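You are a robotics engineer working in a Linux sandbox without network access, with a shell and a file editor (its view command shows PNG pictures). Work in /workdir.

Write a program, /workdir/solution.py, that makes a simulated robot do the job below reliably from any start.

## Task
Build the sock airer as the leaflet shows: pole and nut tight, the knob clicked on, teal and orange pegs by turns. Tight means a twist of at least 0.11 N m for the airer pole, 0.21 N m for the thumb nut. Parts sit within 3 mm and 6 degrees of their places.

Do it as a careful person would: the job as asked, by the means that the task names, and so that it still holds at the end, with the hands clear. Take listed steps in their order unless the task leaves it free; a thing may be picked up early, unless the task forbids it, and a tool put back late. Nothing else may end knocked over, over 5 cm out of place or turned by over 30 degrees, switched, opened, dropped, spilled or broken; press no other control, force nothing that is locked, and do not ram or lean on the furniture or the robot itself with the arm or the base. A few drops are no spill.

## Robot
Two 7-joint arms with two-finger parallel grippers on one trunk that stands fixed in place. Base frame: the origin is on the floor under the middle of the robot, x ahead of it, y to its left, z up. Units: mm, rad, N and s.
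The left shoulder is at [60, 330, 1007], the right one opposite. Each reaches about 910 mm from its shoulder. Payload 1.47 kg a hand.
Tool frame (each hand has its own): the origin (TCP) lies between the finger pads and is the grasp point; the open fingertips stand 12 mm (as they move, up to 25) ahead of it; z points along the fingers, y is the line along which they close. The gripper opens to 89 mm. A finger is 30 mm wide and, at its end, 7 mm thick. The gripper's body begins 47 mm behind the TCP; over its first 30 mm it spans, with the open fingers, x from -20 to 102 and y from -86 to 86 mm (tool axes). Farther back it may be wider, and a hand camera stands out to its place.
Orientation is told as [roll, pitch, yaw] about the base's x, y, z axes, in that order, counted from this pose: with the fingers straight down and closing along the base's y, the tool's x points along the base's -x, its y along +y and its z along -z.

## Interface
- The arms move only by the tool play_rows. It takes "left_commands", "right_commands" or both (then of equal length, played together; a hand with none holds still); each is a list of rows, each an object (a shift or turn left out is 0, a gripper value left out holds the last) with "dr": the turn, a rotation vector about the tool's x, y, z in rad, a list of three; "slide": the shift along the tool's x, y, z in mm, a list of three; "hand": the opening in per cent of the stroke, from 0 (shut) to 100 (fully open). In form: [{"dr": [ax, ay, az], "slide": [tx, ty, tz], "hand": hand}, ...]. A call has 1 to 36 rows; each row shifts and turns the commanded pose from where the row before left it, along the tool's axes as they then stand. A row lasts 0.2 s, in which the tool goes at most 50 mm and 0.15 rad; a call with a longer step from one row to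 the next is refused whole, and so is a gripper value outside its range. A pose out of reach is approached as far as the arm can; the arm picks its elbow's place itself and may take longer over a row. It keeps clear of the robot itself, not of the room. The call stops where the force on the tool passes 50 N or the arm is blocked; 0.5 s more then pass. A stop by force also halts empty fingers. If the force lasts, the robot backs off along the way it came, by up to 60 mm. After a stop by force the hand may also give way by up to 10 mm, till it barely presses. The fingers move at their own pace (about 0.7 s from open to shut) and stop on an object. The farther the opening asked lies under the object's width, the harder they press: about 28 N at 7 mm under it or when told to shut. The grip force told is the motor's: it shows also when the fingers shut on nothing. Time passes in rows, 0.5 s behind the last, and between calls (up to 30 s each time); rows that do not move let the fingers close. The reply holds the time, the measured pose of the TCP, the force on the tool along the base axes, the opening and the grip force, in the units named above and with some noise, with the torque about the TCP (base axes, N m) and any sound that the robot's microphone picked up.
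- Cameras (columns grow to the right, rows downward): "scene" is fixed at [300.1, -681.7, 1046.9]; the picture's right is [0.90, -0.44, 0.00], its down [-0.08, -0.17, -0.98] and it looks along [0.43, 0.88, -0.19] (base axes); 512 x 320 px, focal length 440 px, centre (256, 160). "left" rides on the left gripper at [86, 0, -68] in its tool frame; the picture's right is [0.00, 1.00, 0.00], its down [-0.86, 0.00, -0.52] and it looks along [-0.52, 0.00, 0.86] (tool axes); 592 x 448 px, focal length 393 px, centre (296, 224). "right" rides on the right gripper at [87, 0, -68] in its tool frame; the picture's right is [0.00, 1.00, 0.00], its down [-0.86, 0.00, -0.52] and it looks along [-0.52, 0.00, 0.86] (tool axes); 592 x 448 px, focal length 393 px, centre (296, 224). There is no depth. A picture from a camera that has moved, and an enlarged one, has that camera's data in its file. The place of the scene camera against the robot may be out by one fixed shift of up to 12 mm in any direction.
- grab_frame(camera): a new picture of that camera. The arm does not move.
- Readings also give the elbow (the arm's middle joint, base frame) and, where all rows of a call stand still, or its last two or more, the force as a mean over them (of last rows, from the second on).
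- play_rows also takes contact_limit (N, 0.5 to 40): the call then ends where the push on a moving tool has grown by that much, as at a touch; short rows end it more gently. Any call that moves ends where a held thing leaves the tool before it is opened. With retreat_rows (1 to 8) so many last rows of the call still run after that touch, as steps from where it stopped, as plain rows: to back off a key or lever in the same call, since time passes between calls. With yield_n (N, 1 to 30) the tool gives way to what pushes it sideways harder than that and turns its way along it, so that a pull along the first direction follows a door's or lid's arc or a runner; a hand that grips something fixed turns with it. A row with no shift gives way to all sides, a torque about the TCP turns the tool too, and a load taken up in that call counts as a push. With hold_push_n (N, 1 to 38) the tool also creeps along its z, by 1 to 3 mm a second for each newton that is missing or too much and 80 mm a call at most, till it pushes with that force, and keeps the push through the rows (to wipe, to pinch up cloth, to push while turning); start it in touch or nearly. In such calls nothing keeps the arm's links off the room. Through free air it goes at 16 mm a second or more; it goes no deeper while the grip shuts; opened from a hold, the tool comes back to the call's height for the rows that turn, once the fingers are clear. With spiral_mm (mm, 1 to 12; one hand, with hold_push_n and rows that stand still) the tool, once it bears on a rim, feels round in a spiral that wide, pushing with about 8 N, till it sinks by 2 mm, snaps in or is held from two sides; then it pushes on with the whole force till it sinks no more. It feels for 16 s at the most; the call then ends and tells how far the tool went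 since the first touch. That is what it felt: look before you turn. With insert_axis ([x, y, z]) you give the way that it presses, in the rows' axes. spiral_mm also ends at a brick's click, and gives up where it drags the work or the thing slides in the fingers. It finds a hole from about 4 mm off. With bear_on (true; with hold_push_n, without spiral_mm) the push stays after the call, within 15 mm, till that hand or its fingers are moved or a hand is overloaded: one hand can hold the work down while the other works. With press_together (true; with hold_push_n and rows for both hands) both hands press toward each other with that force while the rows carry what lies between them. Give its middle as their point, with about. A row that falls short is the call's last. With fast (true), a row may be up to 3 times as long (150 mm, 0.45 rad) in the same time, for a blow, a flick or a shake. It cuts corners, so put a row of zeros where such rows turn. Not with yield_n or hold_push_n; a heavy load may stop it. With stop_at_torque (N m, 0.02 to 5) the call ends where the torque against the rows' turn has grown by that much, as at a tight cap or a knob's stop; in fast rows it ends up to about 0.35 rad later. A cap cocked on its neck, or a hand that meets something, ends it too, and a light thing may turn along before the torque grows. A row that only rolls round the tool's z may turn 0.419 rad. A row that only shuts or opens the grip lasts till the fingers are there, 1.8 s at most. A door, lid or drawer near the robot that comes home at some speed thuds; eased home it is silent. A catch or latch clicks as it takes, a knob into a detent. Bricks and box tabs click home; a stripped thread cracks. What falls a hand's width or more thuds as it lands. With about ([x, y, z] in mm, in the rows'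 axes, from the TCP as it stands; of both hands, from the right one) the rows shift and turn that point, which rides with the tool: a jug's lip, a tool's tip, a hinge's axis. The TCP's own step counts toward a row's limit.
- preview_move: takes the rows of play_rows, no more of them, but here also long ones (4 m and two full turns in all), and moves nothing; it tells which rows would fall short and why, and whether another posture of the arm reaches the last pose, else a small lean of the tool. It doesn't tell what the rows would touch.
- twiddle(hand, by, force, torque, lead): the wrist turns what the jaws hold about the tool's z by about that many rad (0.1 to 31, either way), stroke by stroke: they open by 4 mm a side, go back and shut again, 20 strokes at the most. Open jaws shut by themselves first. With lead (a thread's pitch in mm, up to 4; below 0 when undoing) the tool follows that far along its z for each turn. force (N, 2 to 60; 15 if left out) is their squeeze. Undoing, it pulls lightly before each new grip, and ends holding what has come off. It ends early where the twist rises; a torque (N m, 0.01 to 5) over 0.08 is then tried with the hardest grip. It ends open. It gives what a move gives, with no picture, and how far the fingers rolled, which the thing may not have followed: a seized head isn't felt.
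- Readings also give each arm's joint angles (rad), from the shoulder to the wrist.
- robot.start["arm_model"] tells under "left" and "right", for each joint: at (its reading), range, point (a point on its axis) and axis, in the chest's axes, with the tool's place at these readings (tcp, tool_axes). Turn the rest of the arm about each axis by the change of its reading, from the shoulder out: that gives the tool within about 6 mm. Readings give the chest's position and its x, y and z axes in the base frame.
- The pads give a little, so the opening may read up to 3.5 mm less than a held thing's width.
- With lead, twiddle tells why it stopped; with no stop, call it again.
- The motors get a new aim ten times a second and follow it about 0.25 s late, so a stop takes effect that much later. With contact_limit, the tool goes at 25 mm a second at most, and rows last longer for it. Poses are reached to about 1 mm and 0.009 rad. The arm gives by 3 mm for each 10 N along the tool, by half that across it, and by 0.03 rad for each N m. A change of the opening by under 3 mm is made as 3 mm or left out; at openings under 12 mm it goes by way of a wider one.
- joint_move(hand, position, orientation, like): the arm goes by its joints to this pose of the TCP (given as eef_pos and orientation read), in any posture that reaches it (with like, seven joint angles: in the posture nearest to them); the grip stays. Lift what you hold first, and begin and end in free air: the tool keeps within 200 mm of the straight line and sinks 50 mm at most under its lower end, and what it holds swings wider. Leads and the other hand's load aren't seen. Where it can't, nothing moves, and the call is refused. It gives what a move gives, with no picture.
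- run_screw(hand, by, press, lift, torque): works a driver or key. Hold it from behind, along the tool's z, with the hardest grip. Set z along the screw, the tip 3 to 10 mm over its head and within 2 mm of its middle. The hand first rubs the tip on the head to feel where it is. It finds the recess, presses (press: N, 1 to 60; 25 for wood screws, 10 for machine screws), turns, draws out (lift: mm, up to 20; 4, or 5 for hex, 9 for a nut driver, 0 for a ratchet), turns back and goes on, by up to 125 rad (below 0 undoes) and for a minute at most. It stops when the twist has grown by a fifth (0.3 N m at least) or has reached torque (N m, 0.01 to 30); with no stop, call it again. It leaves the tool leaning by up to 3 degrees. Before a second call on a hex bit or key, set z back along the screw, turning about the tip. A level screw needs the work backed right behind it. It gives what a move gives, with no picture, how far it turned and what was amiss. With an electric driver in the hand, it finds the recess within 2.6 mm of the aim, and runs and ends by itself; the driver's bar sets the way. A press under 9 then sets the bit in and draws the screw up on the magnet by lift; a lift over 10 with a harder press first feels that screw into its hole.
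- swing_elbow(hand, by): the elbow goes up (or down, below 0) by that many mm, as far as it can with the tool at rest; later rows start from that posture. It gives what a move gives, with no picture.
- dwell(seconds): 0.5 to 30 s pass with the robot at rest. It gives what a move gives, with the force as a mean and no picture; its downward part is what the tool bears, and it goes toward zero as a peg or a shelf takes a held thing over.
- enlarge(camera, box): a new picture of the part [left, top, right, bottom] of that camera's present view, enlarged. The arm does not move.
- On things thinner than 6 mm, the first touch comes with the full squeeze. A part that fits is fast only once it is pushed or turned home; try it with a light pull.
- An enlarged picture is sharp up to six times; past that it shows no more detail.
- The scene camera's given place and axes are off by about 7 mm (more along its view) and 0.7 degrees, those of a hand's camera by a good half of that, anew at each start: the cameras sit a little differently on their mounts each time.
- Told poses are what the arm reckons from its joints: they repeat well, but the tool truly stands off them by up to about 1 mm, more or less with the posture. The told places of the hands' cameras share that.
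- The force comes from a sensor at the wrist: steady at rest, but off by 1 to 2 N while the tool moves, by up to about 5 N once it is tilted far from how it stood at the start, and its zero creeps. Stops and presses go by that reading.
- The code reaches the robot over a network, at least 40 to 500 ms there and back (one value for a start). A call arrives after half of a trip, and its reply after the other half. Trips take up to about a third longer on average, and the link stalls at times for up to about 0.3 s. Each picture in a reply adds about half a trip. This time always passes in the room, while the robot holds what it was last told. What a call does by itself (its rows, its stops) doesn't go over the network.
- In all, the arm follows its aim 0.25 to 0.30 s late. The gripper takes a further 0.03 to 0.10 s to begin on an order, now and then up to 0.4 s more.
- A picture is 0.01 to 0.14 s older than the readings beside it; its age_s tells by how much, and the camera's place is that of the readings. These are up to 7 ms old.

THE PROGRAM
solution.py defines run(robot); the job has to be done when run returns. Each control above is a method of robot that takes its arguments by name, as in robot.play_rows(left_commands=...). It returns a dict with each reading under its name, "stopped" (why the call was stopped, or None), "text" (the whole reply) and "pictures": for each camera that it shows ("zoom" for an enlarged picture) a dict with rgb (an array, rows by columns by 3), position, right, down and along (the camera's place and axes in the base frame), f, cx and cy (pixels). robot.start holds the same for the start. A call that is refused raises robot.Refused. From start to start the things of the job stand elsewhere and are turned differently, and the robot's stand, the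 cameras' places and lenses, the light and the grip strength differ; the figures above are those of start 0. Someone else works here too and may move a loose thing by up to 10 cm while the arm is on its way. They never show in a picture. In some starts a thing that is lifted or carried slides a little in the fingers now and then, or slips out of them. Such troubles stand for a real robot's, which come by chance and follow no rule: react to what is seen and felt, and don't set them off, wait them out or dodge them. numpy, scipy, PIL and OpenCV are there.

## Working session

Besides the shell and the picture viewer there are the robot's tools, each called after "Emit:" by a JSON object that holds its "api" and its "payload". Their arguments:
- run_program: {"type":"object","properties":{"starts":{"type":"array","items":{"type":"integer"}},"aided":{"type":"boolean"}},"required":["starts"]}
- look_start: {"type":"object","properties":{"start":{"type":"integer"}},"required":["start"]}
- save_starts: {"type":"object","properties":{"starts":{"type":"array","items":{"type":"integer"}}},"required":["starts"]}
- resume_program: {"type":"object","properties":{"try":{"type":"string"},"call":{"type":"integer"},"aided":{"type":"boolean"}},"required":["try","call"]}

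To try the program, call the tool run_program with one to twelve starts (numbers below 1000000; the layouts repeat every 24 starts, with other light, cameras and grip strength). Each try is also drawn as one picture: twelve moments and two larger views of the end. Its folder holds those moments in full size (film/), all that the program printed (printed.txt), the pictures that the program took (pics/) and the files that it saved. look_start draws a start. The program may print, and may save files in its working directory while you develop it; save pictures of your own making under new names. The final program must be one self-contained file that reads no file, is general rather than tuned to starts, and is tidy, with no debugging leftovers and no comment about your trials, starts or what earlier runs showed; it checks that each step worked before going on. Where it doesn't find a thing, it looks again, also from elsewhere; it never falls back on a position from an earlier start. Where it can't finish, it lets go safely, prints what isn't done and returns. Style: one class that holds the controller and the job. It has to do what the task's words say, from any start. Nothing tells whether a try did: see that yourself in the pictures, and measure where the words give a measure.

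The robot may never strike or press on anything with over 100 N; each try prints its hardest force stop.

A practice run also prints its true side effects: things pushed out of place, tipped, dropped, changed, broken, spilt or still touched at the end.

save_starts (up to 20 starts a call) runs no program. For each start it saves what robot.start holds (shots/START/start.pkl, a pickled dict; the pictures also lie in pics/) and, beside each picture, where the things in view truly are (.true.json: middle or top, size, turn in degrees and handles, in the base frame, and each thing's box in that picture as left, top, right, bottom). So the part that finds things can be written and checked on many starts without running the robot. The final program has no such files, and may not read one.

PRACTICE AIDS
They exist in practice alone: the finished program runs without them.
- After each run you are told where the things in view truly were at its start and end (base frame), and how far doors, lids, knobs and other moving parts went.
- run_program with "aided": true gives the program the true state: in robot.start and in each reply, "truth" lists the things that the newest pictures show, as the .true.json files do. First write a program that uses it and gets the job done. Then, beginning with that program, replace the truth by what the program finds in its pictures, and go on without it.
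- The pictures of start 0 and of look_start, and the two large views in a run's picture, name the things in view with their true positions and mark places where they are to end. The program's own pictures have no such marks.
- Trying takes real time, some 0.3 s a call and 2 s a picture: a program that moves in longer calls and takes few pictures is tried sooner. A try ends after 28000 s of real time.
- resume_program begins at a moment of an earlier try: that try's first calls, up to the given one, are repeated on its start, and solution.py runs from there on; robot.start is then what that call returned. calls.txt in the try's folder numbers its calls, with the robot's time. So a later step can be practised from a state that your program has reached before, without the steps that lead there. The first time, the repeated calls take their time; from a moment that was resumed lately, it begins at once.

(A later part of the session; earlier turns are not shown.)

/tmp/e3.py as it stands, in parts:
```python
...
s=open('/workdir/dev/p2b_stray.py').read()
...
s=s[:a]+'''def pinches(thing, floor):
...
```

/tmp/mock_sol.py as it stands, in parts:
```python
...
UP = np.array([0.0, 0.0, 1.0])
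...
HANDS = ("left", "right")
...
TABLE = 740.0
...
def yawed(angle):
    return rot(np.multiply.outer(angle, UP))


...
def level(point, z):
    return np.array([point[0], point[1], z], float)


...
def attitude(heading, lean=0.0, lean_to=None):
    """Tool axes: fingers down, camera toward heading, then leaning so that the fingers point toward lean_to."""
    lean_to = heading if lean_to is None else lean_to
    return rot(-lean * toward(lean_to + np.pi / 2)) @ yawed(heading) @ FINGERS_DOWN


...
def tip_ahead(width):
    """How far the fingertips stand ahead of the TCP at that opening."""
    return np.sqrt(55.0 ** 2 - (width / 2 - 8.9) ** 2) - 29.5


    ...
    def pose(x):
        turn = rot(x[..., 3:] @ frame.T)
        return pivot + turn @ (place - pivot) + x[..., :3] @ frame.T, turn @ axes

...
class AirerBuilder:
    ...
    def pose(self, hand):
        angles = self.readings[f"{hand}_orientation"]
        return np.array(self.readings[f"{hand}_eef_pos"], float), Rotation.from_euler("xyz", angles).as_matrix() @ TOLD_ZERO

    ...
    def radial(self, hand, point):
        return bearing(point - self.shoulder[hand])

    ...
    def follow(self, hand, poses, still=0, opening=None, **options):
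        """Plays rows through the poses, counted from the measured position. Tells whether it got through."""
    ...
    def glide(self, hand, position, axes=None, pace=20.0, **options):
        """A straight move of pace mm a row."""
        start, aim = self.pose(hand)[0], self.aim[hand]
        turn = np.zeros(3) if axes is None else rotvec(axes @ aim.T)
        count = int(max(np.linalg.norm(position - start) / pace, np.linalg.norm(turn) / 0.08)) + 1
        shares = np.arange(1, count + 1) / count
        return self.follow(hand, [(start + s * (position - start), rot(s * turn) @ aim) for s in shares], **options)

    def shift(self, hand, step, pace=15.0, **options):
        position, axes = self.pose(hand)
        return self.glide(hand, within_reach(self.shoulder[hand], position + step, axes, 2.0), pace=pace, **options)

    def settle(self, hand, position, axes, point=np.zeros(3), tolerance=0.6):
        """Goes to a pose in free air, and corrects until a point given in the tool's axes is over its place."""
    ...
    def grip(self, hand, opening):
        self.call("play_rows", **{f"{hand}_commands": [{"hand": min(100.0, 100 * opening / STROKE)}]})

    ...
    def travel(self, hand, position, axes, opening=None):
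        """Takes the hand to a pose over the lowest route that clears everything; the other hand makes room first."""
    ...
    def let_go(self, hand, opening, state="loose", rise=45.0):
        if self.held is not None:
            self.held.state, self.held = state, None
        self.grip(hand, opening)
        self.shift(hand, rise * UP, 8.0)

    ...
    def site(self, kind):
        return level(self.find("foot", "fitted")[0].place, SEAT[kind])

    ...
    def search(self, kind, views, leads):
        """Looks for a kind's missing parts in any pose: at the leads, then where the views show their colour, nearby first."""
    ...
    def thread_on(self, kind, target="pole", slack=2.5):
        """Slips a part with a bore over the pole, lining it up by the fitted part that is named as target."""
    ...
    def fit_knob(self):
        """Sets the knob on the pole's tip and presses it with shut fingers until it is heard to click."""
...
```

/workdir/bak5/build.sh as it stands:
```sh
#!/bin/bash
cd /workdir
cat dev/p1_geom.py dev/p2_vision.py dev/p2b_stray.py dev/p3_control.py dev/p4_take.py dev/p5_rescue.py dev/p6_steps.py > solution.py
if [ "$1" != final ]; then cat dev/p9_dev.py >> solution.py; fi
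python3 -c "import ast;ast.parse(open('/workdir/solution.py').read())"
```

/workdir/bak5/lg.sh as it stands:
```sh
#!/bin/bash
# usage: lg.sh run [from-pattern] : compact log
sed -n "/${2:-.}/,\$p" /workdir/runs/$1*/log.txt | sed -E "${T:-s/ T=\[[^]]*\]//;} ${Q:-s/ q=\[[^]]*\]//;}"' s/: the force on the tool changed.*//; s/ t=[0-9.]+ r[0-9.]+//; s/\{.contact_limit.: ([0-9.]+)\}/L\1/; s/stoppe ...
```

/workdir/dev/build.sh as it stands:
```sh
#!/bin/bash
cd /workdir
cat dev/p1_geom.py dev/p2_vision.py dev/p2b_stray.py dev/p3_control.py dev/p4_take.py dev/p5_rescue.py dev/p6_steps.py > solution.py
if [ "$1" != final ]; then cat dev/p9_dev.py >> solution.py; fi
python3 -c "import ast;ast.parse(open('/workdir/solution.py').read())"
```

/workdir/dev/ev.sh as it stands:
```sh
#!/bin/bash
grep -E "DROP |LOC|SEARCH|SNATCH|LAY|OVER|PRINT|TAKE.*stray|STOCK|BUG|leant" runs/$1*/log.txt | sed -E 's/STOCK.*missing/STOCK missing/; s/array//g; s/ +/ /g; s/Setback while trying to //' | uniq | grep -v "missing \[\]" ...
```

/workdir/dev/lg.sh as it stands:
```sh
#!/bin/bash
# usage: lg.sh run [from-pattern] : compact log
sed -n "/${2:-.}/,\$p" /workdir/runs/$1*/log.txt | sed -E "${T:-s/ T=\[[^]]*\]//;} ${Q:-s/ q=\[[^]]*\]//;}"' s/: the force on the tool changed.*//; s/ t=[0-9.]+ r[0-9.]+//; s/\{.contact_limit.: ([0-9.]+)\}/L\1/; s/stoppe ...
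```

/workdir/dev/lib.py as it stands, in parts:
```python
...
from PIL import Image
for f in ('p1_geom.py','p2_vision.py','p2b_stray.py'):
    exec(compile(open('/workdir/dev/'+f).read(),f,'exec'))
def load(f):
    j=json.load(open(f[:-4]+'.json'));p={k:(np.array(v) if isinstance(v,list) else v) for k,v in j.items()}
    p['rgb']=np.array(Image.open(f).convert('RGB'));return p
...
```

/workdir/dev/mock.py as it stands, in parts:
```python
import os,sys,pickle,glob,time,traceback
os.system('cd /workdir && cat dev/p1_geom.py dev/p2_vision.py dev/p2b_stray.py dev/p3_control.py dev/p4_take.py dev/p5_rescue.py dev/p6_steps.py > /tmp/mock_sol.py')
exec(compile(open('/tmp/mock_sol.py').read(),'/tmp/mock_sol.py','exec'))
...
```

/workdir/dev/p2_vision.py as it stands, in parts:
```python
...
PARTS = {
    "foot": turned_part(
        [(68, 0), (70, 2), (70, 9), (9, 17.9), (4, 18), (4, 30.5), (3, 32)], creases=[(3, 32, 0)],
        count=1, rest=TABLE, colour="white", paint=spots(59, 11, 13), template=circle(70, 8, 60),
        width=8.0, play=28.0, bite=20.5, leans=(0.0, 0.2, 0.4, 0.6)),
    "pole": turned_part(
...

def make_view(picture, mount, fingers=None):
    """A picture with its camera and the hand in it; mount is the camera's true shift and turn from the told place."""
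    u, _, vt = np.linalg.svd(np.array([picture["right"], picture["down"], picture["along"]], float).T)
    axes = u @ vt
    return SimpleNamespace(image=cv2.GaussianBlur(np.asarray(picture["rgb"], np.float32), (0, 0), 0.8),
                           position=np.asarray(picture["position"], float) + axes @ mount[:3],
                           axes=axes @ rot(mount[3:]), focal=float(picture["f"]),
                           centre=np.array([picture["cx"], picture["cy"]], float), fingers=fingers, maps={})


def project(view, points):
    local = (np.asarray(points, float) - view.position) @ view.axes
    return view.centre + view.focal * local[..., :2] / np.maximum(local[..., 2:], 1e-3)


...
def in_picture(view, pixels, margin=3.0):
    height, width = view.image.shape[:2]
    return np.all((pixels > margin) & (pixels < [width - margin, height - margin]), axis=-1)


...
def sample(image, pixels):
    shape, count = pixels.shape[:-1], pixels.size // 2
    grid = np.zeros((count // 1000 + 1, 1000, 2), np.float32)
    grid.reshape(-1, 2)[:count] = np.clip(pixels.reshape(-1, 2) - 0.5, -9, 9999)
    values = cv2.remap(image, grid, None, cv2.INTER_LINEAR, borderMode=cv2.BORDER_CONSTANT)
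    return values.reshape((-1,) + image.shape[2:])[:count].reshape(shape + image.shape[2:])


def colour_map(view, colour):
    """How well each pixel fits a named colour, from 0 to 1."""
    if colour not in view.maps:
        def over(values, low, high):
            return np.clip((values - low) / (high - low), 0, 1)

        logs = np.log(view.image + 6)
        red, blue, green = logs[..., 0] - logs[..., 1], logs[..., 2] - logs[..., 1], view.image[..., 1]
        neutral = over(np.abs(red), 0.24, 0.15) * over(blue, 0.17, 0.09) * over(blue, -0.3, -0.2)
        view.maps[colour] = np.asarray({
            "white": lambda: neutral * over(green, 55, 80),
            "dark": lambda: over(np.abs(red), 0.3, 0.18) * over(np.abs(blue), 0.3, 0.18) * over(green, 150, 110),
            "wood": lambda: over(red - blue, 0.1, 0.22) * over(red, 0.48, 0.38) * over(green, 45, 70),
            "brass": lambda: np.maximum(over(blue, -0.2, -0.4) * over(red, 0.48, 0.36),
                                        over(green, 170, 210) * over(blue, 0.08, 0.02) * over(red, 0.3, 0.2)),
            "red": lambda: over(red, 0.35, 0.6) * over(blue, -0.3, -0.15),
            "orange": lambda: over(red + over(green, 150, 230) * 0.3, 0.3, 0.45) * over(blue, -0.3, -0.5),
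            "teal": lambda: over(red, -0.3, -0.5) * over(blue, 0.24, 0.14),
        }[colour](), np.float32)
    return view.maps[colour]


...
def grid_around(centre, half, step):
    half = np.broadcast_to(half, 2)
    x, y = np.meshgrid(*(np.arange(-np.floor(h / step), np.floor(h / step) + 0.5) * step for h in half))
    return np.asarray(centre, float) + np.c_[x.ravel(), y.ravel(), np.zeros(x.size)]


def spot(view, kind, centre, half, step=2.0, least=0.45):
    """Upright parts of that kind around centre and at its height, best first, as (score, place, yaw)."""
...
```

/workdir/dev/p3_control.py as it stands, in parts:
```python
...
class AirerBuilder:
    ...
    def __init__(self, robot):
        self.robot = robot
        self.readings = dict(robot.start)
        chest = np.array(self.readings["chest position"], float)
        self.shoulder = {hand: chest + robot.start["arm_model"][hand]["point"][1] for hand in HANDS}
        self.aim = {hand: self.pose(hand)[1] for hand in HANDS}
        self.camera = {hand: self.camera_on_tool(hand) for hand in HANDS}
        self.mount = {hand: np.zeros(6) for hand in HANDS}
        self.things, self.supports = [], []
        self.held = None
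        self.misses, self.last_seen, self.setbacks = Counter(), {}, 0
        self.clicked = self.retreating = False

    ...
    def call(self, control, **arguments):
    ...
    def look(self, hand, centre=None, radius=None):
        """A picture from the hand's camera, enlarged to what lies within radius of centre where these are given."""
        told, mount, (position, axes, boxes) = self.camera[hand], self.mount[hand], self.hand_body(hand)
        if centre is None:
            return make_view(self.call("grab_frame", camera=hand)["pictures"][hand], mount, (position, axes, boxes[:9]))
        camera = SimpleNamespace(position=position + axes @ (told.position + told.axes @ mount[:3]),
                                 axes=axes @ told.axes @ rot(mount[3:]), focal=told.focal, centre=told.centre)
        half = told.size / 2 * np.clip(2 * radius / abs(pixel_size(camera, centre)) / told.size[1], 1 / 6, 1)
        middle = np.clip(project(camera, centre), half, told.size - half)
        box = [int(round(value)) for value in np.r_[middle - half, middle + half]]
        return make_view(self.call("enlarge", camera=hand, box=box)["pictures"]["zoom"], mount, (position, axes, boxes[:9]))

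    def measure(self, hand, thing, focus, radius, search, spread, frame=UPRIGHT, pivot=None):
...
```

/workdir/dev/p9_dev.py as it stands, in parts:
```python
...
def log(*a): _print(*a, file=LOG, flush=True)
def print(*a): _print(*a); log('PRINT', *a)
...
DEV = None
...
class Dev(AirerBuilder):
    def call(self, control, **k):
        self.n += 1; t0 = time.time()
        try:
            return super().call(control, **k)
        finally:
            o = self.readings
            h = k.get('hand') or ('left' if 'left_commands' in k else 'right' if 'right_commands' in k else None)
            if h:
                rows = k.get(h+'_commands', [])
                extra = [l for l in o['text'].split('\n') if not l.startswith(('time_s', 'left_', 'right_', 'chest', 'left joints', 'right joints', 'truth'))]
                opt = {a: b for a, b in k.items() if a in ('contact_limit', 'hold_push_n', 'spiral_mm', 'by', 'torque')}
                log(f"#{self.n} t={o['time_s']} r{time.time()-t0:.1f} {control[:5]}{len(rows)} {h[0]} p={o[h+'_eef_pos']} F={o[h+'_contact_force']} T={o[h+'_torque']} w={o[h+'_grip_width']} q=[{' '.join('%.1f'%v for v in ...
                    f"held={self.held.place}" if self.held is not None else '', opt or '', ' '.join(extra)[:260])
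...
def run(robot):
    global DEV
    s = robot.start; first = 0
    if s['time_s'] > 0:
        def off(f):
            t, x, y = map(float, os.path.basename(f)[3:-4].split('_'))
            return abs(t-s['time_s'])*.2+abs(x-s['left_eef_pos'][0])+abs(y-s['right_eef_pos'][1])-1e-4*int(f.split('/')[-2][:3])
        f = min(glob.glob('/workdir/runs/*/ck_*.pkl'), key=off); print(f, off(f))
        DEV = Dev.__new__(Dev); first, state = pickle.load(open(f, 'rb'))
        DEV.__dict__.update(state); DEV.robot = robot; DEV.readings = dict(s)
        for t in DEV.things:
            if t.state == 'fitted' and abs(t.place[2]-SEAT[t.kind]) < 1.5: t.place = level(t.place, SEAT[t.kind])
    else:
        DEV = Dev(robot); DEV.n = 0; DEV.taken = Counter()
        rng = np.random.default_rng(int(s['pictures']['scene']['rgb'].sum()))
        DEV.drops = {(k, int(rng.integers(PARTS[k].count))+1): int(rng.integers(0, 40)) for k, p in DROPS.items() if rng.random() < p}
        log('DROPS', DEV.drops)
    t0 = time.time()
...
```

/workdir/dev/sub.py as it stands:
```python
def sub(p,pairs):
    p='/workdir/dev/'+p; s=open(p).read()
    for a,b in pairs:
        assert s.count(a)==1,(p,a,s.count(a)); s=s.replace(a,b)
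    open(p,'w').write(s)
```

```bash
cd /workdir && python3 - <<'E'
exec(open('/workdir/dev/sub.py').read())
sub('p2_vision.py',[('def make_view(picture, mount, fingers=None):','def make_view(picture, mount, fingers=None, gain=1.0):'),
('image=cv2.GaussianBlur(np.asarray(picture["rgb"], np.float32), (0, 0), 0.8),','image=cv2.GaussianBlur(np.float32(gain * picture["rgb"]), (0, 0), 0.8),'),
('''def colour_map(view, colour):''','''def exposure(view):
    """The gain that brings a dim picture of the table up to a fair brightness."""
    pixels = project(view, grid_around((720, 100, TABLE), (200, 400), 10))
    return max(1.0, 105 / (1 + float(np.median(sample(view.image, pixels[in_picture(view, pixels)])[:, 1]))))


def colour_map(view, colour):''')])
sub('p3_control.py',[
('''        self.mount = {hand: np.zeros(6) for hand in HANDS}
''','''        self.mount = {hand: np.zeros(6) for hand in HANDS}
        self.gain = dict.fromkeys(HANDS, 1.0)
'''),
('''            return make_view(self.call("grab_frame", camera=hand)["pictures"][hand], mount, (position, axes, boxes[:9]))
''','''            picture = self.call("grab_frame", camera=hand)["pictures"][hand]
            self.gain[hand] = exposure(make_view(picture, mount))
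            return make_view(picture, mount, (position, axes, boxes[:9]), self.gain[hand])
'''),
('''        return make_view(self.call("enlarge", camera=hand, box=box)["pictures"]["zoom"], mount, (position, axes, boxes[:9]))
''','''        picture = self.call("enlarge", camera=hand, box=box)["pictures"]["zoom"]
        return make_view(picture, mount, (position, axes, boxes[:9]), self.gain[hand])
''')])
sub('p9_dev.py',[("w={o[h+'_grip_width']} q=","w={o[h+'_grip_width']}/{o[h+'_gripper_force']:.0f} q="),
("        DEV.__dict__.update(state);","        DEV.gain = dict.fromkeys(HANDS, 1.0); DEV.setbacks = 0; DEV.__dict__.update(state);")])
E
cat > /tmp/t.py <<'E'
exec(open('/workdir/dev/lib.py').read())
for n in ('005_left','008_left','023_left','026_left'):
    p=load(f'/workdir/runs/034_start107/pics/{n}.png'); g=exposure(make_view(p,np.zeros(6))); v=make_view(p,np.zeros(6),None,g)
    print(n,round(g,2),{k:[round(h[0],2) for h in spot(v,k,level((690,130),part.rest),(260,540))] for k,part in PARTS.items()})
E
python3 /tmp/t.py; python3 -c "
import pickle;s=pickle.load(open('/workdir/shots/0/start.pkl','rb'));print(type(s['pictures']['left']['rgb']),s['pictures']['left']['rgb'].dtype)"
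```

```text
005_left 2.46 {'foot': [0.98], 'pole': [], 'bush': [], 'hub': [0.89], 'arm': [0.91, 0.85, 0.49], 'disc': [], 'nut': [0.95, 0.55, 0.52, 0.5, 0.49], 'knob': [0.8], 'teal peg': [0.61, 0.48], 'orange peg': [0.69, 0.61]}
008_left 2.38 {'foot': [0.98], 'pole': [], 'bush': [], 'hub': [], 'arm': [0.95, 0.94, 0.93, 0.93, 0.93, 0.88, 0.62, 0.58, 0.55, 0.53], 'disc': [], 'nut': [0.96, 0.47], 'knob': [], 'teal peg': [], 'orange peg': []}
023_left 2.6 {'foot': [], 'pole': [], 'bush': [], 'hub': [], 'arm': [0.95, 0.95, 0.91, 0.53, 0.45], 'disc': [], 'nut': [0.52], 'knob': [], 'teal peg': [], 'orange peg': []}
026_left 2.62 {'foot': [0.98], 'pole': [0.48], 'bush': [0.79], 'hub': [0.86], 'arm': [], 'disc': [0.97], 'nut': [], 'knob': [], 'teal peg': [], 'orange peg': []}
<class 'numpy.ndarray'> uint8
```

Emit:
{"api": "save_starts", "payload": {"starts": [200,201,202,203,204,205,206,207,208,209,210,211,212,213,214,215,216,217,218,219]}}

```text
shots/200: start.pkl, pics/000_scene.true.json, pics/000_right.true.json, pics/000_left.true.json
shots/201: start.pkl, pics/000_scene.true.json, pics/000_right.true.json, pics/000_left.true.json
shots/202: start.pkl, pics/000_scene.true.json, pics/000_right.true.json, pics/000_left.true.json
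shots/203: start.pkl, pics/000_scene.true.json, pics/000_right.true.json, pics/000_left.true.json
shots/204: start.pkl, pics/000_scene.true.json, pics/000_right.true.json, pics/000_left.true.json
shots/205: start.pkl, pics/000_scene.true.json, pics/000_right.true.json, pics/000_left.true.json
shots/206: start.pkl, pics/000_scene.true.json, pics/000_right.true.json, pics/000_left.true.json
shots/207: start.pkl, pics/000_scene.true.json, pics/000_right.true.json, pics/000_left.true.json
shots/208: start.pkl, pics/000_scene.true.json, pics/000_right.true.json, pics/000_left.true.json
shots/209: start.pkl, pics/000_scene.true.json, pics/000_right.true.json, pics/000_left.true.json
shots/210: start.pkl, pics/000_scene.true.json, pics/000_right.true.json, pics/000_left.true.json
shots/211: start.pkl, pics/000_scene.true.json, pics/000_right.true.json, pics/000_left.true.json
shots/212: start.pkl, pics/000_scene.true.json, pics/000_right.true.json, pics/000_left.true.json
shots/213: start.pkl, pics/000_scene.true.json, pics/000_right.true.json, pics/000_left.true.json
shots/214: start.pkl, pics/000_scene.true.json, pics/000_right.true.json, pics/000_left.true.json
shots/215: start.pkl, pics/000_scene.true.json, pics/000_right.true.json, pics/000_left.true.json
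shots/216: start.pkl, pics/000_scene.true.json, pics/000_right.true.json, pics/000_left.true.json
shots/217: start.pkl, pics/000_scene.true.json, pics/000_right.true.json, pics/000_left.true.json
shots/218: start.pkl, pics/000_scene.true.json, pics/000_right.true.json, pics/000_left.true.json
shots/219: start.pkl, pics/000_scene.true.json, pics/000_right.true.json, pics/000_left.true.json
```

Emit:
{"api": "save_starts", "payload": {"starts": [220,221,222,223,224,225,226,227,228,229,230,231,232,233,234,235,236,237,238,239]}}

```text
shots/220: start.pkl, pics/000_scene.true.json, pics/000_right.true.json, pics/000_left.true.json
shots/221: start.pkl, pics/000_scene.true.json, pics/000_right.true.json, pics/000_left.true.json
shots/222: start.pkl, pics/000_scene.true.json, pics/000_right.true.json, pics/000_left.true.json
shots/223: start.pkl, pics/000_scene.true.json, pics/000_right.true.json, pics/000_left.true.json
shots/224: start.pkl, pics/000_scene.true.json, pics/000_right.true.json, pics/000_left.true.json
shots/225: start.pkl, pics/000_scene.true.json, pics/000_right.true.json, pics/000_left.true.json
shots/226: start.pkl, pics/000_scene.true.json, pics/000_right.true.json, pics/000_left.true.json
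shots/227: start.pkl, pics/000_scene.true.json, pics/000_right.true.json, pics/000_left.true.json
shots/228: start.pkl, pics/000_scene.true.json, pics/000_right.true.json, pics/000_left.true.json
shots/229: start.pkl, pics/000_scene.true.json, pics/000_right.true.json, pics/000_left.true.json
shots/230: start.pkl, pics/000_scene.true.json, pics/000_right.true.json, pics/000_left.true.json
shots/231: start.pkl, pics/000_scene.true.json, pics/000_right.true.json, pics/000_left.true.json
shots/232: start.pkl, pics/000_scene.true.json, pics/000_right.true.json, pics/000_left.true.json
shots/233: start.pkl, pics/000_scene.true.json, pics/000_right.true.json, pics/000_left.true.json
shots/234: start.pkl, pics/000_scene.true.json, pics/000_right.true.json, pics/000_left.true.json
shots/235: start.pkl, pics/000_scene.true.json, pics/000_right.true.json, pics/000_left.true.json
shots/236: start.pkl, pics/000_scene.true.json, pics/000_right.true.json, pics/000_left.true.json
shots/237: start.pkl, pics/000_scene.true.json, pics/000_right.true.json, pics/000_left.true.json
shots/238: start.pkl, pics/000_scene.true.json, pics/000_right.true.json, pics/000_left.true.json
shots/239: start.pkl, pics/000_scene.true.json, pics/000_right.true.json, pics/000_left.true.json
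```

Emit:
{"api": "save_starts", "payload": {"starts": [240,241,242,243,244,245,246,247,248,249,250,251,252,253,254,255,256,257,258,259]}}

```text
shots/240: start.pkl, pics/000_scene.true.json, pics/000_right.true.json, pics/000_left.true.json
shots/241: start.pkl, pics/000_scene.true.json, pics/000_right.true.json, pics/000_left.true.json
shots/242: start.pkl, pics/000_scene.true.json, pics/000_right.true.json, pics/000_left.true.json
shots/243: start.pkl, pics/000_scene.true.json, pics/000_right.true.json, pics/000_left.true.json
shots/244: start.pkl, pics/000_scene.true.json, pics/000_right.true.json, pics/000_left.true.json
shots/245: start.pkl, pics/000_scene.true.json, pics/000_right.true.json, pics/000_left.true.json
shots/246: start.pkl, pics/000_scene.true.json, pics/000_right.true.json, pics/000_left.true.json
shots/247: start.pkl, pics/000_scene.true.json, pics/000_right.true.json, pics/000_left.true.json
shots/248: start.pkl, pics/000_scene.true.json, pics/000_right.true.json, pics/000_left.true.json
shots/249: start.pkl, pics/000_scene.true.json, pics/000_right.true.json, pics/000_left.true.json
shots/250: start.pkl, pics/000_scene.true.json, pics/000_right.true.json, pics/000_left.true.json
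shots/251: start.pkl, pics/000_scene.true.json, pics/000_right.true.json, pics/000_left.true.json
shots/252: start.pkl, pics/000_scene.true.json, pics/000_right.true.json, pics/000_left.true.json
shots/253: start.pkl, pics/000_scene.true.json, pics/000_right.true.json, pics/000_left.true.json
shots/254: start.pkl, pics/000_scene.true.json, pics/000_right.true.json, pics/000_left.true.json
shots/255: start.pkl, pics/000_scene.true.json, pics/000_right.true.json, pics/000_left.true.json
shots/256: start.pkl, pics/000_scene.true.json, pics/000_right.true.json, pics/000_left.true.json
shots/257: start.pkl, pics/000_scene.true.json, pics/000_right.true.json, pics/000_left.true.json
shots/258: start.pkl, pics/000_scene.true.json, pics/000_right.true.json, pics/000_left.true.json
shots/259: start.pkl, pics/000_scene.true.json, pics/000_right.true.json, pics/000_left.true.json
```

```bash
cd /workdir && cat > dev/texp.py <<'E'
exec(open('/workdir/dev/lib.py').read())
seen={};F={}
for f in sorted(glob.glob('/workdir/runs/*/pics/000_left.png')+glob.glob('/workdir/runs/*/pics/000_right.png')+glob.glob('/workdir/shots/*/pics/000_left.png')+glob.glob('/workdir/shots/*/pics/000_right.png')):
    key=re.findall(r'(\d+)/pics',f)[0]+('L' if 'left' in f else 'R')
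    if key in seen: continue
    p=load(f); v=make_view(p,np.zeros(6))
    px=project(v,grid_around((720,100,TABLE),(200,400),10)); px=px[in_picture(v,px)]
    S=sample(v.image,px); blue=S[:,2]>S[:,0]*1.1
    if blue.sum()<200: print('few',key,len(px),blue.sum()); continue
    c=np.median(S[blue],0); raw=p['rgb'].astype(np.float32)
    noise=np.median(np.abs(sample(raw,np.floor(px[blue])+.5)-sample(v.image,np.floor(px[blue])+.5)))/c[1]*100
    g=cv2.GaussianBlur(raw[...,1],(0,0),.6); g2=cv2.GaussianBlur(raw[...,1],(0,0),2.)
    m=lambda g: np.percentile(np.hypot(cv2.Sobel(g,5,1,0),cv2.Sobel(g,5,0,1)),99.7)
    seen[key]=(c[1],100*np.log(c[0]/c[1]),100*np.log(c[2]/c[1]),10*noise,100*m(g)/m(g2),100*(raw[...,0]>253).mean()); F[key]=f
A=np.array(list(seen.values())); K=list(seen); print(len(A))
for j,n in enumerate('green red blue noise sharp sat'.split()):
    o=np.argsort(A[:,j]); print(n,'med',round(np.median(A[:,j])),'low',[(K[i],round(A[i,j])) for i in o[:5]],'high',[(K[i],round(A[i,j])) for i in o[-5:]])
E
python3 dev/texp.py
```

```text
few 42R 243 105
few 235R 534 177
few 256L 840 149
263
green med 127 low [('107L', 43), ('2L', 77), ('21R', 81), ('2R', 87), ('207R', 88)] high [('250R', 176), ('242L', 178), ('19L', 183), ('226L', 187), ('217L', 192)]
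red med -19 low [('218L', -32), ('107L', -29), ('38R', -29), ('61L', -28), ('32L', -28)] high [('37R', -9), ('256R', -8), ('6R', -8), ('43R', -7), ('46R', -5)]
blue med 15 low [('35R', 5), ('43R', 7), ('44L', 7), ('247R', 7), ('44R', 7)] high [('57L', 24), ('57R', 24), ('29L', 24), ('218L', 25), ('32L', 25)]
noise med 5 low [('39L', 2), ('219R', 2), ('35R', 3), ('233R', 3), ('57R', 3)] high [('201R', 11), ('249L', 11), ('249R', 11), ('21R', 11), ('107L', 26)]
sharp med 206 low [('8R', 164), ('38R', 165), ('251R', 165), ('243R', 172), ('55R', 172)] high [('15L', 252), ('24L', 252), ('100L', 253), ('11L', 261), ('251L', 261)]
sat med 0 low [('7R', 0), ('31L', 0), ('32L', 0), ('6R', 0), ('2L', 0)] high [('226L', 3), ('242L', 4), ('253L', 4), ('250L', 7), ('217L', 9)]
```

```bash
cd /workdir && W=130 dev/ev.sh 034_start102 | grep -v RECOVER | head -12; grep -B3 "arm slipped" runs/034_start102/log.txt | sed -E 's/ q=\[[^]]*\]//; s/ T=\[[^]]*\]//; s/ t=[0-9.]+ r[0-9.]+//' | cut -c1-190;  grep -B3 "peg slipped" runs/034_start100/log.txt | sed -E 's/ q=\[[^]]*\]//; s/ T=\[[^]]*\]//; s/ t=[0-9.]+ r[0-9.]+//' | cut -c1-190; grep -h "CHECK step 8" runs/034_start106/log.txt
```

```text
PRINT fit the arms: the arm slipped out of the fingers.
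 STOCK missing ['arm']
 SEARCH arm [([751., 399., 768.]), ([753., 387., 768.]), ([754., 406., 768.])]
 LOC #284 arm sup=0.82/531 at [779.3 450.8 744.9] tilt=88 low=739.6
 SNATCH arm [779.27 450.78 745.26]
 SNATCH -> True
 OVER? arm
 OVER -> False
 LAY arm
 LOC #313 arm sup=0.97/515 at [622.9 -18. 744.6] tilt=89 low=739.3
 SNATCH arm [622.93 -18.01 745.25]
 SNATCH -> True
#247 play_1 l p=[781.8, 550.2, 792.1] F=[-0.1, -0.6, 1.2] w=10.0   
#248 play_5 l p=[781.8, 550.3, 820.6] F=[0.2, -0.6, 0.2] w=10.0 held=[785.58 577.66 776.2 ]  
#249 play_34 l p=[744.3, 455.0, 962.6] F=[0.0, -0.5, 0.6] w=0.0   heard: thud stopped in row 22 (left hand): the held thing left the tool; the commanded pose is now the measured one
PRINT Setback while trying to fit the arms: the arm slipped out of the fingers.
--
   SNATCH -> True
   OVER? arm
#320 play_34 r p=[584.4, -70.1, 989.2] F=[0.3, 0.7, 0.7] w=0.0   heard: thud stopped in row 32 (right hand): the held thing left the tool; the commanded pose is now the measured one
PRINT Setback while trying to fit the arms: the arm slipped out of the fingers.
#375 play_1 r p=[716.8, -196.7, 834.0] F=[-0.4, -1.0, 0.4] w=17.6   
#376 play_8 r p=[717.3, -196.8, 878.9] F=[-0.2, -1.2, -0.3] w=17.6 held=[ 720.42 -193.94  788.9 ]  
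#377 play_28 r p=[551.9, 25.7, 1010.0] F=[-0.2, -1.1, -0.2] w=0.0   heard: thud stopped in row 20 (right hand): the held thing left the tool; the commanded pose is now the measured one
PRINT Setback while trying to fit the pegs: the orange peg slipped out of the fingers.
--
#438 play_1 l p=[562.3, 43.7, 772.6] F=[0.5, -0.7, -0.5] w=10.8   
#439 play_4 l p=[562.5, 43.0, 785.4] F=[0.3, -0.5, -0.6] w=10.8 held=[572.54  23.82 758.36]  
#440 play_7 l p=[569.6, 29.8, 834.8] F=[0.6, -0.6, -0.5] w=0.0   stopped in row 4 (left hand): the held thing left the tool; the commanded pose is now the measured one
PRINT Setback while trying to fit the pegs: the orange peg slipped out of the fingers.
CHECK step 8 call 312
```

```bash
cd /workdir && cat > dev/drops.py <<'E'
import glob,re,numpy as np,sys
out={}
for f in sorted(glob.glob('/workdir/runs/0[2-9]*/log.txt')):
    if int(f.split('/')[3][:3])<28: continue
    L=open(f).read().split('\n')
    for i,l in enumerate(L):
        m=re.search(r'PRINT.*the ([a-z ]+) slipped out',l)
        if not m: continue
        kind=m.group(1).split(': the ')[-1]
        p=None;forced=False
        for b in L[max(i-5,0):i][::-1]:
            if b.startswith('DROP'): p=[float(x) for x in re.findall(r'-?[\d.]+',b)];forced=True;break
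        if p is None: p=[float(x) for x in re.search(r'p=\[([^]]*)\]',L[i-1]).group(1).split(',')]
        end=None
        for b in L[i+1:]:
            if 'slipped out' in b or b.startswith('STEP') or b.startswith('CHECK'): end=end or 'ok';break
            q=re.search(r'LOC #\d+ '+kind+r' sup=([\d.]+)/(\d+) at \[([^]]*)\]',b)
            if q and float(q.group(1))>.62: end=[float(x) for x in q.group(3).split()];break
        d='LOST' if end is None else end if end=='ok' else '%+d%+d'%(end[0]-p[0],end[1]-p[1])
        out.setdefault(kind.split()[-1],[]).append(f"{'' if forced else '*'}({p[0]:.0f},{p[1]:.0f},{p[2]:.0f}){d}")
for k,v in out.items(): print(k,len(v),' '.join(v))
E
python3 dev/drops.py
```

```text
disc 5 *(839,-30,806)ok (606,180,977)LOST *(778,17,806)+2+1 (842,-2,1014)+4+0 (797,33,910)-4-5
peg 13 *(541,-1,1009)LOST (696,-177,890)ok *(558,-4,1009)LOST (544,100,1039)+49-109 *(642,-5,971)-108-29 (637,-93,1009)+7+136 (574,158,1001)ok (577,99,999)ok (688,-156,933)+4+2 *(654,27,1009)ok (676,184,987)ok *(552,26,1010)+20+0 *(570,30,835)+13-27
pole 5 (651,23,962)ok (847,-103,953)LOST (558,111,932)LOST (736,-56,962)-3+44 (557,147,932)-7-7
arm 14 (620,501,962)ok (643,151,944)ok (736,491,962)ok (558,232,992)ok (738,391,962)+74-107 *(784,513,820)+7+24 (619,202,1022)+166+77 (764,483,966)+98-50 (645,169,949)ok (628,332,992)+14+16 (554,284,1022)+13+57 *(658,263,963)-4+50 *(744,455,963)+35-4 *(584,-70,989)LOST
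hub 3 (608,180,960)ok (608,188,968)+1+3 (570,230,1014)+3+11
bush 2 (823,-118,974)ok (667,86,986)-11+17
knob 2 (667,-58,956)+188+187 (679,-76,908)LOST
nut 4 (519,20,974)+2+5 (568,141,986)+34-26 (574,164,987)+60-46 (541,44,928)-53+97
foot 3 *(641,174,802)ok *(649,156,806)ok *(608,159,802)ok
```

```bash
cd /workdir && cat > dev/opts.py <<'E'
STOP=8;RETRY=True;DROPS={}
AFTER='''
hand='left'
def grab():
    axes=attitude(d.radial(hand,d.site('knob'))); position=d.site('knob')+(11+tip_ahead(24.4))*UP
    d.travel(hand,position+35*UP,axes,40.); d.settle(hand,position+25*UP,axes); d.shift(hand,-25*UP,3.,contact_limit=5.); d.grip(hand,0.)
def pull():
    f0=d.call('dwell',seconds=.6)[hand+'_contact_force'][2]; z0=d.pose(hand)[0][2]
    for k in range(12):
        d.shift(hand,.5*UP,still=3); df=d.readings[hand+'_contact_force'][2]-f0
        if df<-2.5: break
    print('PULL',k,round(df,1),round(d.pose(hand)[0][2]-z0,1)); d.shift(hand,-.5*(k+1)*UP,2.,still=2)
    return df<-2.5
try: d.fit_knob()
except RuntimeError as e: print(e)
Image.fromarray(d.call('enlarge',camera='scene',box=[190,60,350,160])['pictures']['zoom']['rgb']).save('side.png')
grab()
if not pull():
    for force in (10.,20.,30.,38.):
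        d.follow(hand,[(d.pose(hand)[0],d.aim[hand])],still=12,hold_push_n=force); print(force,d.clicked,d.pose(hand)[0])
        if d.clicked: break
    pull()
d.let_go(hand,40.)
'''
E
dev/build.sh
```

```text
(no output)
```

Emit:
{"api": "resume_program", "payload": {"try": "034_start106", "call": 312}}

```text
start 106: the program ran to its end; ended at 1056 s after 58 calls; force stops 0; side effects: none; picture: runs/038_start106/film.png
truly, at the start (base frame, mm): airer foot middle [711.0, 163.0, 756.0], turned -63.0 degrees; bearing bush middle [796.0, -61.0, 753.0], turned -81.0 degrees; airer hub middle [678.0, -20.0, 752.0], turned -84.0 degrees; airer arm middle [583.0, 402.0, 762.0], turned -58.0 degrees; dolly peg middle [654.0, -116.0, 781.0], turned -90.0 degrees; airer arm middle [619.0, 424.0, 762.0], turned -58.0 degrees; dolly peg middle [653.0, -156.0, 781.0], turned -90.0 degrees; airer arm middle [654.0, 446.0, 762.0], turned -58.0 degrees; dolly peg middle [653.0, -196.0, 781.0], turned -90.0 degrees; airer arm middle [690.0, 468.0, 762.0], turned -58.0 degrees; dolly peg middle [694.0, -116.0, 781.0], turned -90.0 degrees; airer arm middle [726.0, 490.0, 762.0], turned -58.0 degrees; dolly peg middle [693.0, -156.0, 781.0], turned -90.0 degrees; airer arm middle [762.0, 512.0, 762.0], turned -58.0 degrees; dolly peg middle [693.0, -196.0, 781.0], turned -90.0 degrees; clamp disc middle [786.0, 4.0, 753.0], turned -81.0 degrees
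truly, at the end (base frame, mm): airer foot middle [589.0, 221.0, 756.0], turned -59.0 degrees; bearing bush middle [589.0, 221.0, 868.0], turned -89.0 degrees; airer hub middle [589.0, 221.0, 885.0], turned -100.0 degrees; airer arm middle [576.0, 151.0, 894.0], turned -100.0 degrees; dolly peg middle [654.0, -116.0, 781.0], turned -90.0 degrees; airer arm middle [601.0, 290.0, 896.0], turned 80.0 degrees; dolly peg middle [653.0, -156.0, 781.0], turned -90.0 degrees; airer arm middle [643.0, 175.0, 895.0], turned -40.0 degrees; dolly peg middle [653.0, -196.0, 781.0], turned -90.0 degrees; airer arm middle [535.0, 267.0, 896.0], turned 139.0 degrees; dolly peg middle [694.0, -116.0, 781.0], turned -90.0 degrees; airer arm middle [523.0, 197.0, 894.0], turned -160.0 degrees; dolly peg middle [693.0, -156.0, 781.0], turned -90.0 degrees; airer arm middle [655.0, 245.0, 896.0], turned 20.0 degrees; dolly peg middle [693.0, -196.0, 781.0], turned -90.0 degrees; clamp disc middle [589.0, 221.0, 914.0], turned -85.0 degrees
/workdir/runs/034_start106/ck_950.4_550.9_-500.0.pkl 0.19660000000004546
the knob doesn't click on
PULL 11 -0.4 6.3
10.0 False [590.1 220.3 972.3]
20.0 False [591.4 220.2 969.1]
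30.0 False [593.7 219.9 958.5]
38.0 False [593.9 219.9 958.4]
PULL 3 -3.2 -0.1
real 174 cpu 2
```

```bash
cd /workdir && W=150 dev/lg.sh 038_start106 | grep -E "FIT|hold_push|L[456]" | head -20; grep -E "FIT.*(nut|disc|pole|hub) " runs/034_start106/log.txt | tail -9 | cut -c1-130; python3 -c "
from PIL import Image
import glob
a=Image.open('runs/038_start106/side.png'); print(a.size)
f=sorted(glob.glob('runs/038_start106/fit_*nut.jpg'))[0]; b=Image.open(f)
im=Image.new('RGB',(a.size[0]+b.size[0],max(a.size[1],b.size[1])));im.paste(a,(0,0));im.paste(b,(a.size[0],0));im.save('/tmp/a.png')"
```

```text
 FIT #314 knob sup=0.96 at [528.13 -96.27 740. ] d=[ 0.13 -2.27 0. ] turn=[0. 0. 0.] z=[0. 0.]
#317 play_9 l p=[527.4, -94.8, 775.8] F=[-1.4, 0.2, -0.2] w=38.8/0 L5.0 
 FIT #322 knob sup=0.83 at [560.37 227.43 952.81] d=[ 0.21 0.6 -0.19] turn=[ 3.2 12.6 0.14] z=[15.53 -3.82]
 FIT #323 nut sup=0.78 at [589.73 220.67 919. ] d=[-0.06 -0.05 0. ] turn=[0. 0. 0.] z=[0. 0.]
#329 play_10 l p=[588.6, 221.2, 971.8] F=[-1.9, 0.6, 4.0] w=24.0/28 held=[590.5 220.84 935.63] L6.0 
#335 play_11 l p=[590.5, 221.0, 990.3] F=[-1.0, 0.2, 1.4] w=0.0/22 L4.0 stop 10
#336 play_13 l p=[593.0, 220.6, 988.8] F=[-2.3, 0.9, 20.0] w=0.0/22 {'hold_push_n': 20.0} 
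#337 play_13 l p=[594.1, 220.4, 989.0] F=[-4.3, 1.6, 28.8] w=0.0/22 {'hold_push_n': 30.0} 
#338 play_13 l p=[594.3, 220.4, 988.9] F=[-6.5, 1.4, 38.3] w=0.0/22 {'hold_push_n': 38.0} 
#343 play_9 l p=[589.9, 220.3, 971.4] F=[-0.8, 0.1, 0.8] w=40.0/0 L5.0 
#359 play_13 l p=[590.1, 220.3, 972.3] F=[-3.3, 1.7, 9.4] w=24.0/28 {'hold_push_n': 10.0} 
#360 play_13 l p=[591.4, 220.2, 969.1] F=[-4.8, 2.3, 20.0] w=23.6/28 {'hold_push_n': 20.0} 
#361 play_13 l p=[593.7, 219.9, 958.5] F=[-5.8, 2.0, 30.2] w=23.6/28 {'hold_push_n': 30.0} 
#362 play_13 l p=[593.9, 219.9, 958.4] F=[-9.8, 3.1, 37.7] w=23.6/28 {'hold_push_n': 38.0} 
   FIT #252 hub sup=0.72 at [588.29 220.86 873.  ] d=[-1.16  0.81  0.  ] turn=[0.   0.   1.88] z=[0. 0.]
   FIT #266 disc sup=0.97 at [785.88   4.11 748.  ] d=[-0.12  0.11  0.  ] turn=[0. 0. 0.] z=[0. 0.]
   FIT #274 disc sup=0.87 at [545.57 205.53 952.69] d=[-0.07  1.06 -0.91] turn=[ 12.6  -27.39   2.  ] z=[-28.31 -12.98]
   FIT #275 pole sup=1.00 at [588.47 221.8  758.  ] d=[0.18 0.94 0.  ] turn=[0. 0. 0.] z=[0. 0.]
   FIT #283 nut sup=0.87 at [535.75  42.08 740.  ] d=[-0.25  0.08  0.  ] turn=[0. 0. 0.] z=[0. 0.]
   FIT #291 nut sup=0.88 at [555.69 188.01 954.87] d=[-0.39 -0.65  0.65] turn=[-14.68  13.07  -0.63] z=[ 7.82 12.79]
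   FIT #292 disc sup=0.91 at [588.55 221.18 909.  ] d=[ 0.08 -0.63  0.  ] turn=[0. 0. 0.] z=[0. 0.]
   FIT #302 nut sup=0.81 at [589.79 220.73 926.5 ] d=[ 1.24 -0.45  0.  ] turn=[0. 0. 0.] z=[0. 0.]
   FIT #323 nut sup=0.75 at [589.7  220.89 919.  ] d=[-0.09  0.16  0.  ] turn=[0. 0. 0.] z=[0. 0.]
(512, 320)
```

View /tmp/a.png

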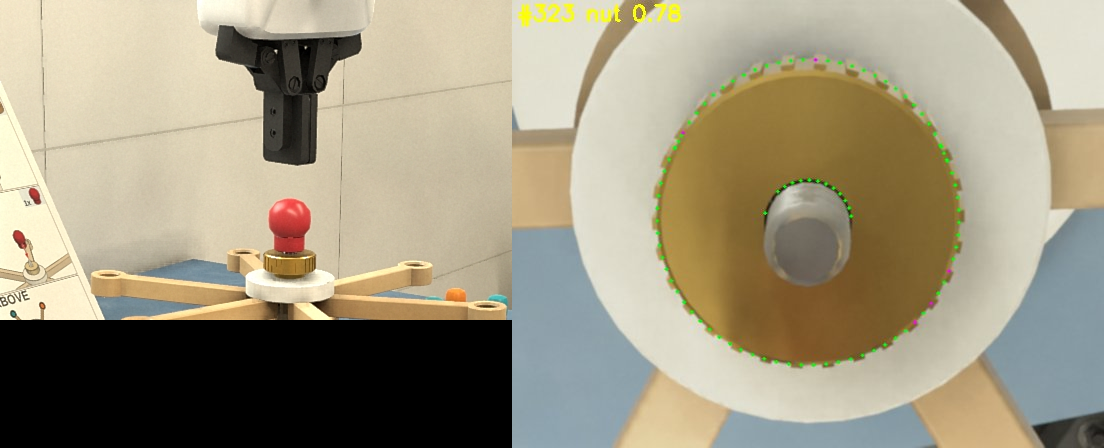

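```bash
cd /workdir && W=120 dev/lg.sh 038_start106 '^#343' | sed -E 's/play_//; s/p=\[[^,]*, [^,]*, /z/; s/w=//' | tr '\n' ';' | cut -c1-2200; grep -E "hold_push" runs/0[23]*/log.txt | grep -E "': (30|38)" | cut -d/ -f2 | uniq | tr '\n' ' '; grep -h "heard: snap" runs/0[1-3]*/log.txt | sed -E 's/.*F=\[[^,]*, [^,]*, ([-0-9.]+)\].*\{(.*)\}.*/\2/' | sort | uniq -c
```

```text
#343 9 l z971.4] F=[-0.8, 0.1, 0.8] 40.0/0 L5.0 ;#344 1 l z971.3] F=[-0.9, 0.0, 0.7] 24.0/28 ;#346 4 l z971.3] F=[-0.9, 0.2, 0.6] 24.0/28 ;#347 4 l z972.5] F=[-1.2, 0.5, 1.3] 24.0/28 ;#348 4 l z972.5] F=[-1.1, 0.3, 1.5] 24.0/28 ;#349 4 l z973.5] F=[-1.0, 0.4, 0.5] 24.0/28 ;#350 4 l z973.4] F=[-0.8, 0.3, 0.7] 24.0/28 ;#351 4 l z974.6] F=[-0.8, 0.0, 0.5] 24.0/28 ;#352 4 l z974.5] F=[-0.8, 0.1, 0.5] 24.0/28 ;#353 4 l z975.6] F=[-0.9, 0.1, 0.7] 24.0/27 ;#354 4 l z975.6] F=[-0.8, 0.1, 0.5] 24.0/28 ;#355 4 l z976.4] F=[-0.8, 0.3, 0.7] 24.0/28 ;#356 4 l z976.3] F=[-0.6, 0.2, 0.8] 24.0/28 ;#357 4 l z977.6] F=[-0.8, 0.2, 0.5] 24.0/28 ;PRINT PULL 11 -0.4 6.3;#358 6 l z972.4] F=[-0.9, 0.2, 3.2] 24.0/28 ;#359 13 l z972.3] F=[-3.3, 1.7, 9.4] 24.0/28 {'hold_push_n': 10.0} ;PRINT 10.0 False [590.1 220.3 972.3];#360 13 l z969.1] F=[-4.8, 2.3, 20.0] 23.6/28 {'hold_push_n': 20.0} ;PRINT 20.0 False [591.4 220.2 969.1];#361 13 l z958.5] F=[-5.8, 2.0, 30.2] 23.6/28 {'hold_push_n': 30.0} ;PRINT 30.0 False [593.7 219.9 958.5];#362 13 l z958.4] F=[-9.8, 3.1, 37.7] 23.6/28 {'hold_push_n': 38.0} ;PRINT 38.0 False [593.9 219.9 958.4];#364 4 l z958.4] F=[-9.6, 2.9, 37.4] 23.6/28 ;#365 4 l z958.3] F=[-8.8, 2.8, 36.2] 23.6/28 ;#366 4 l z958.3] F=[-8.8, 2.7, 36.1] 23.6/28 ;#367 4 l z958.3] F=[-8.4, 2.4, 34.5] 23.6/28 ;PRINT PULL 3 -3.2 -0.1;#368 4 l z958.3] F=[-9.6, 3.1, 37.5] 23.6/28 ;#369 1 l z959.1] F=[-0.8, 0.3, 0.5] 40.0/0 ;#370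 6 l z976.3] F=[-0.8, 0.1, 0.6] 40.0/0 ;PRINT real 174 cpu 2;
034_start106 038_start106       1 'contact_limit': 36.0
     26 'hold_push_n': 20.0
```

```bash
cd /workdir && cat > dev/opts.py <<'E'
STOP=8;RETRY=True;DROPS={}
AFTER='''
hand='left'
def side(name):
    v=make_view(d.robot.start['pictures']['scene'] if 'scene' in d.robot.start['pictures'] else d.call('grab_frame',camera='scene')['pictures']['scene'],np.zeros(6))
    c=project(v,level(d.site('nut'),935))
    Image.fromarray(d.call('enlarge',camera='scene',box=[int(c[0]-40),int(c[1]-25),int(c[0]+40),int(c[1]+25)])['pictures']['zoom']['rgb']).save(name)
def grab():
    axes=attitude(d.radial(hand,d.site('knob'))); position=d.site('knob')+(11+tip_ahead(24.4))*UP
    d.travel(hand,position+35*UP,axes,40.); d.settle(hand,position+25*UP,axes); d.shift(hand,-25*UP,3.,contact_limit=5.); d.grip(hand,0.)
def press(tag,aside=(0,0,0),hard=False):
    if d.clicked: return
    top=d.site('knob')+(PARTS['knob'].height+tip_ahead(0.))*UP+aside; axes=attitude(d.radial(hand,top))
    d.travel(hand,top+20*UP,axes,0.); d.settle(hand,top+10*UP,axes); d.shift(hand,-16*UP,1.5,contact_limit=4.)
    if hard:
        for k in range(14):
            d.shift(hand,-1.*UP,still=3)
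            if d.clicked or d.readings[hand+'_contact_force'][2]>46: break
    else: d.follow(hand,[(d.pose(hand)[0],d.aim[hand])],still=12,hold_push_n=25.)
    print(tag,d.clicked,d.pose(hand)[0],d.readings[hand+'_contact_force']); d.shift(hand,40*UP)
side('s0.png')
d.thread_on('knob','nut',5.); side('s1.png')
press('hard',hard=True)
press('aside',(-4,0,0))
if not d.clicked:
    grab(); d.glide(hand,d.pose(hand)[0],yawed(-.8)@d.aim[hand]); d.let_go(hand,40.); press('twisted')
if not d.clicked:
    grab(); d.shift(hand,25*UP,3.); d.shift(hand,-26*UP,1.5,contact_limit=5.); d.let_go(hand,40.); press('again')
side('s2.png')
'''
E
dev/build.sh
```

```text
(no output)
```

Emit:
{"api": "resume_program", "payload": {"try": "034_start106", "call": 312}}

```text
start 106: the program ran to its end; ended at 1011 s after 41 calls; force stops 0; side effects: none; picture: runs/039_start106/film.png
truly, at the start (base frame, mm): airer foot middle [711.0, 163.0, 756.0], turned -63.0 degrees; bearing bush middle [796.0, -61.0, 753.0], turned -81.0 degrees; airer hub middle [678.0, -20.0, 752.0], turned -84.0 degrees; airer arm middle [583.0, 402.0, 762.0], turned -58.0 degrees; dolly peg middle [654.0, -116.0, 781.0], turned -90.0 degrees; airer arm middle [619.0, 424.0, 762.0], turned -58.0 degrees; dolly peg middle [653.0, -156.0, 781.0], turned -90.0 degrees; airer arm middle [654.0, 446.0, 762.0], turned -58.0 degrees; dolly peg middle [653.0, -196.0, 781.0], turned -90.0 degrees; airer arm middle [690.0, 468.0, 762.0], turned -58.0 degrees; dolly peg middle [694.0, -116.0, 781.0], turned -90.0 degrees; airer arm middle [726.0, 490.0, 762.0], turned -58.0 degrees; dolly peg middle [693.0, -156.0, 781.0], turned -90.0 degrees; airer arm middle [762.0, 512.0, 762.0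], turned -58.0 degrees; dolly peg middle [693.0, -196.0, 781.0], turned -90.0 degrees; clamp disc middle [786.0, 4.0, 753.0], turned -81.0 degrees
truly, at the end (base frame, mm): airer foot middle [589.0, 221.0, 756.0], turned -59.0 degrees; bearing bush middle [589.0, 221.0, 868.0], turned -89.0 degrees; airer hub middle [589.0, 221.0, 885.0], turned -100.0 degrees; airer arm middle [576.0, 151.0, 894.0], turned -100.0 degrees; dolly peg middle [654.0, -116.0, 781.0], turned -90.0 degrees; airer arm middle [601.0, 290.0, 895.0], turned 80.0 degrees; dolly peg middle [653.0, -156.0, 781.0], turned -90.0 degrees; airer arm middle [642.0, 175.0, 895.0], turned -40.0 degrees; dolly peg middle [653.0, -196.0, 781.0], turned -90.0 degrees; airer arm middle [535.0, 267.0, 895.0], turned 140.0 degrees; dolly peg middle [694.0, -116.0, 781.0], turned -90.0 degrees; airer arm middle [522.0, 197.0, 894.0], turned -160.0 degrees; dolly peg middle [693.0, -156.0, 781.0], turned -90.0 degrees; airer arm middle [655.0, 245.0, 896.0], turned 20.0 degrees; clamp disc middle [588.0, 221.0, 914.0], turned -85.0 degrees; airer pole middle [589.0, 221.0, 851.0], turned -52.0 degrees
/workdir/runs/034_start106/ck_950.4_550.9_-500.0.pkl 0.19660000000004546
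hard True [591.7 221.  988.7] [-2.9, 0.8, 18.1]
real 74 cpu 2
```

```bash
cd /workdir && W=120 dev/lg.sh 039_start106 'L6' | sed -E 's/play_//; s/w=//' | tr '\n' ';' | cut -c1-1500; cat > dev/opts.py <<'E'
STOP=8;RETRY=True;DROPS={}
AFTER='''
hand='left'
def grab():
    axes=attitude(d.radial(hand,d.site('knob'))); position=d.site('knob')+(8+tip_ahead(24.4))*UP
    d.travel(hand,position+35*UP,axes,40.); d.settle(hand,position+25*UP,axes); d.shift(hand,-25*UP,3.,contact_limit=5.); d.grip(hand,0.)
def press(tag):
    d.clicked=False
    top=d.site('knob')+(PARTS['knob'].height+tip_ahead(0.))*UP; axes=attitude(d.radial(hand,top))
    d.travel(hand,top+20*UP,axes,0.); d.settle(hand,top+10*UP,axes); d.shift(hand,-16*UP,1.5,contact_limit=4.)
    if tag=='rows':
        for k in range(14):
            d.shift(hand,-1.*UP,still=2)
            if d.clicked or d.readings[hand+'_contact_force'][2]>36: break
    else: d.follow(hand,[(d.pose(hand)[0],d.aim[hand])],still=12,hold_push_n=25.)
    print(tag,d.clicked,d.pose(hand)[0],d.readings[hand+'_contact_force']); d.shift(hand,40*UP)
d.thread_on('knob','nut',5.)
for tag in ('hold','rows','hold','rows','hold','rows'):
    if tag=='hold' or not d.clicked: press(tag)
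    if tag=='rows':
        grab(); F=[]
        for k in range(8): d.shift(hand,1.5*UP,still=2); F.append(d.readings[hand+'_contact_force'][2])
        print('pull',F)
        d.shift(hand,-14*UP,1.5,contact_limit=5.); d.let_go(hand,40.)
'''
E
dev/build.sh
```

```text
(no output)
```

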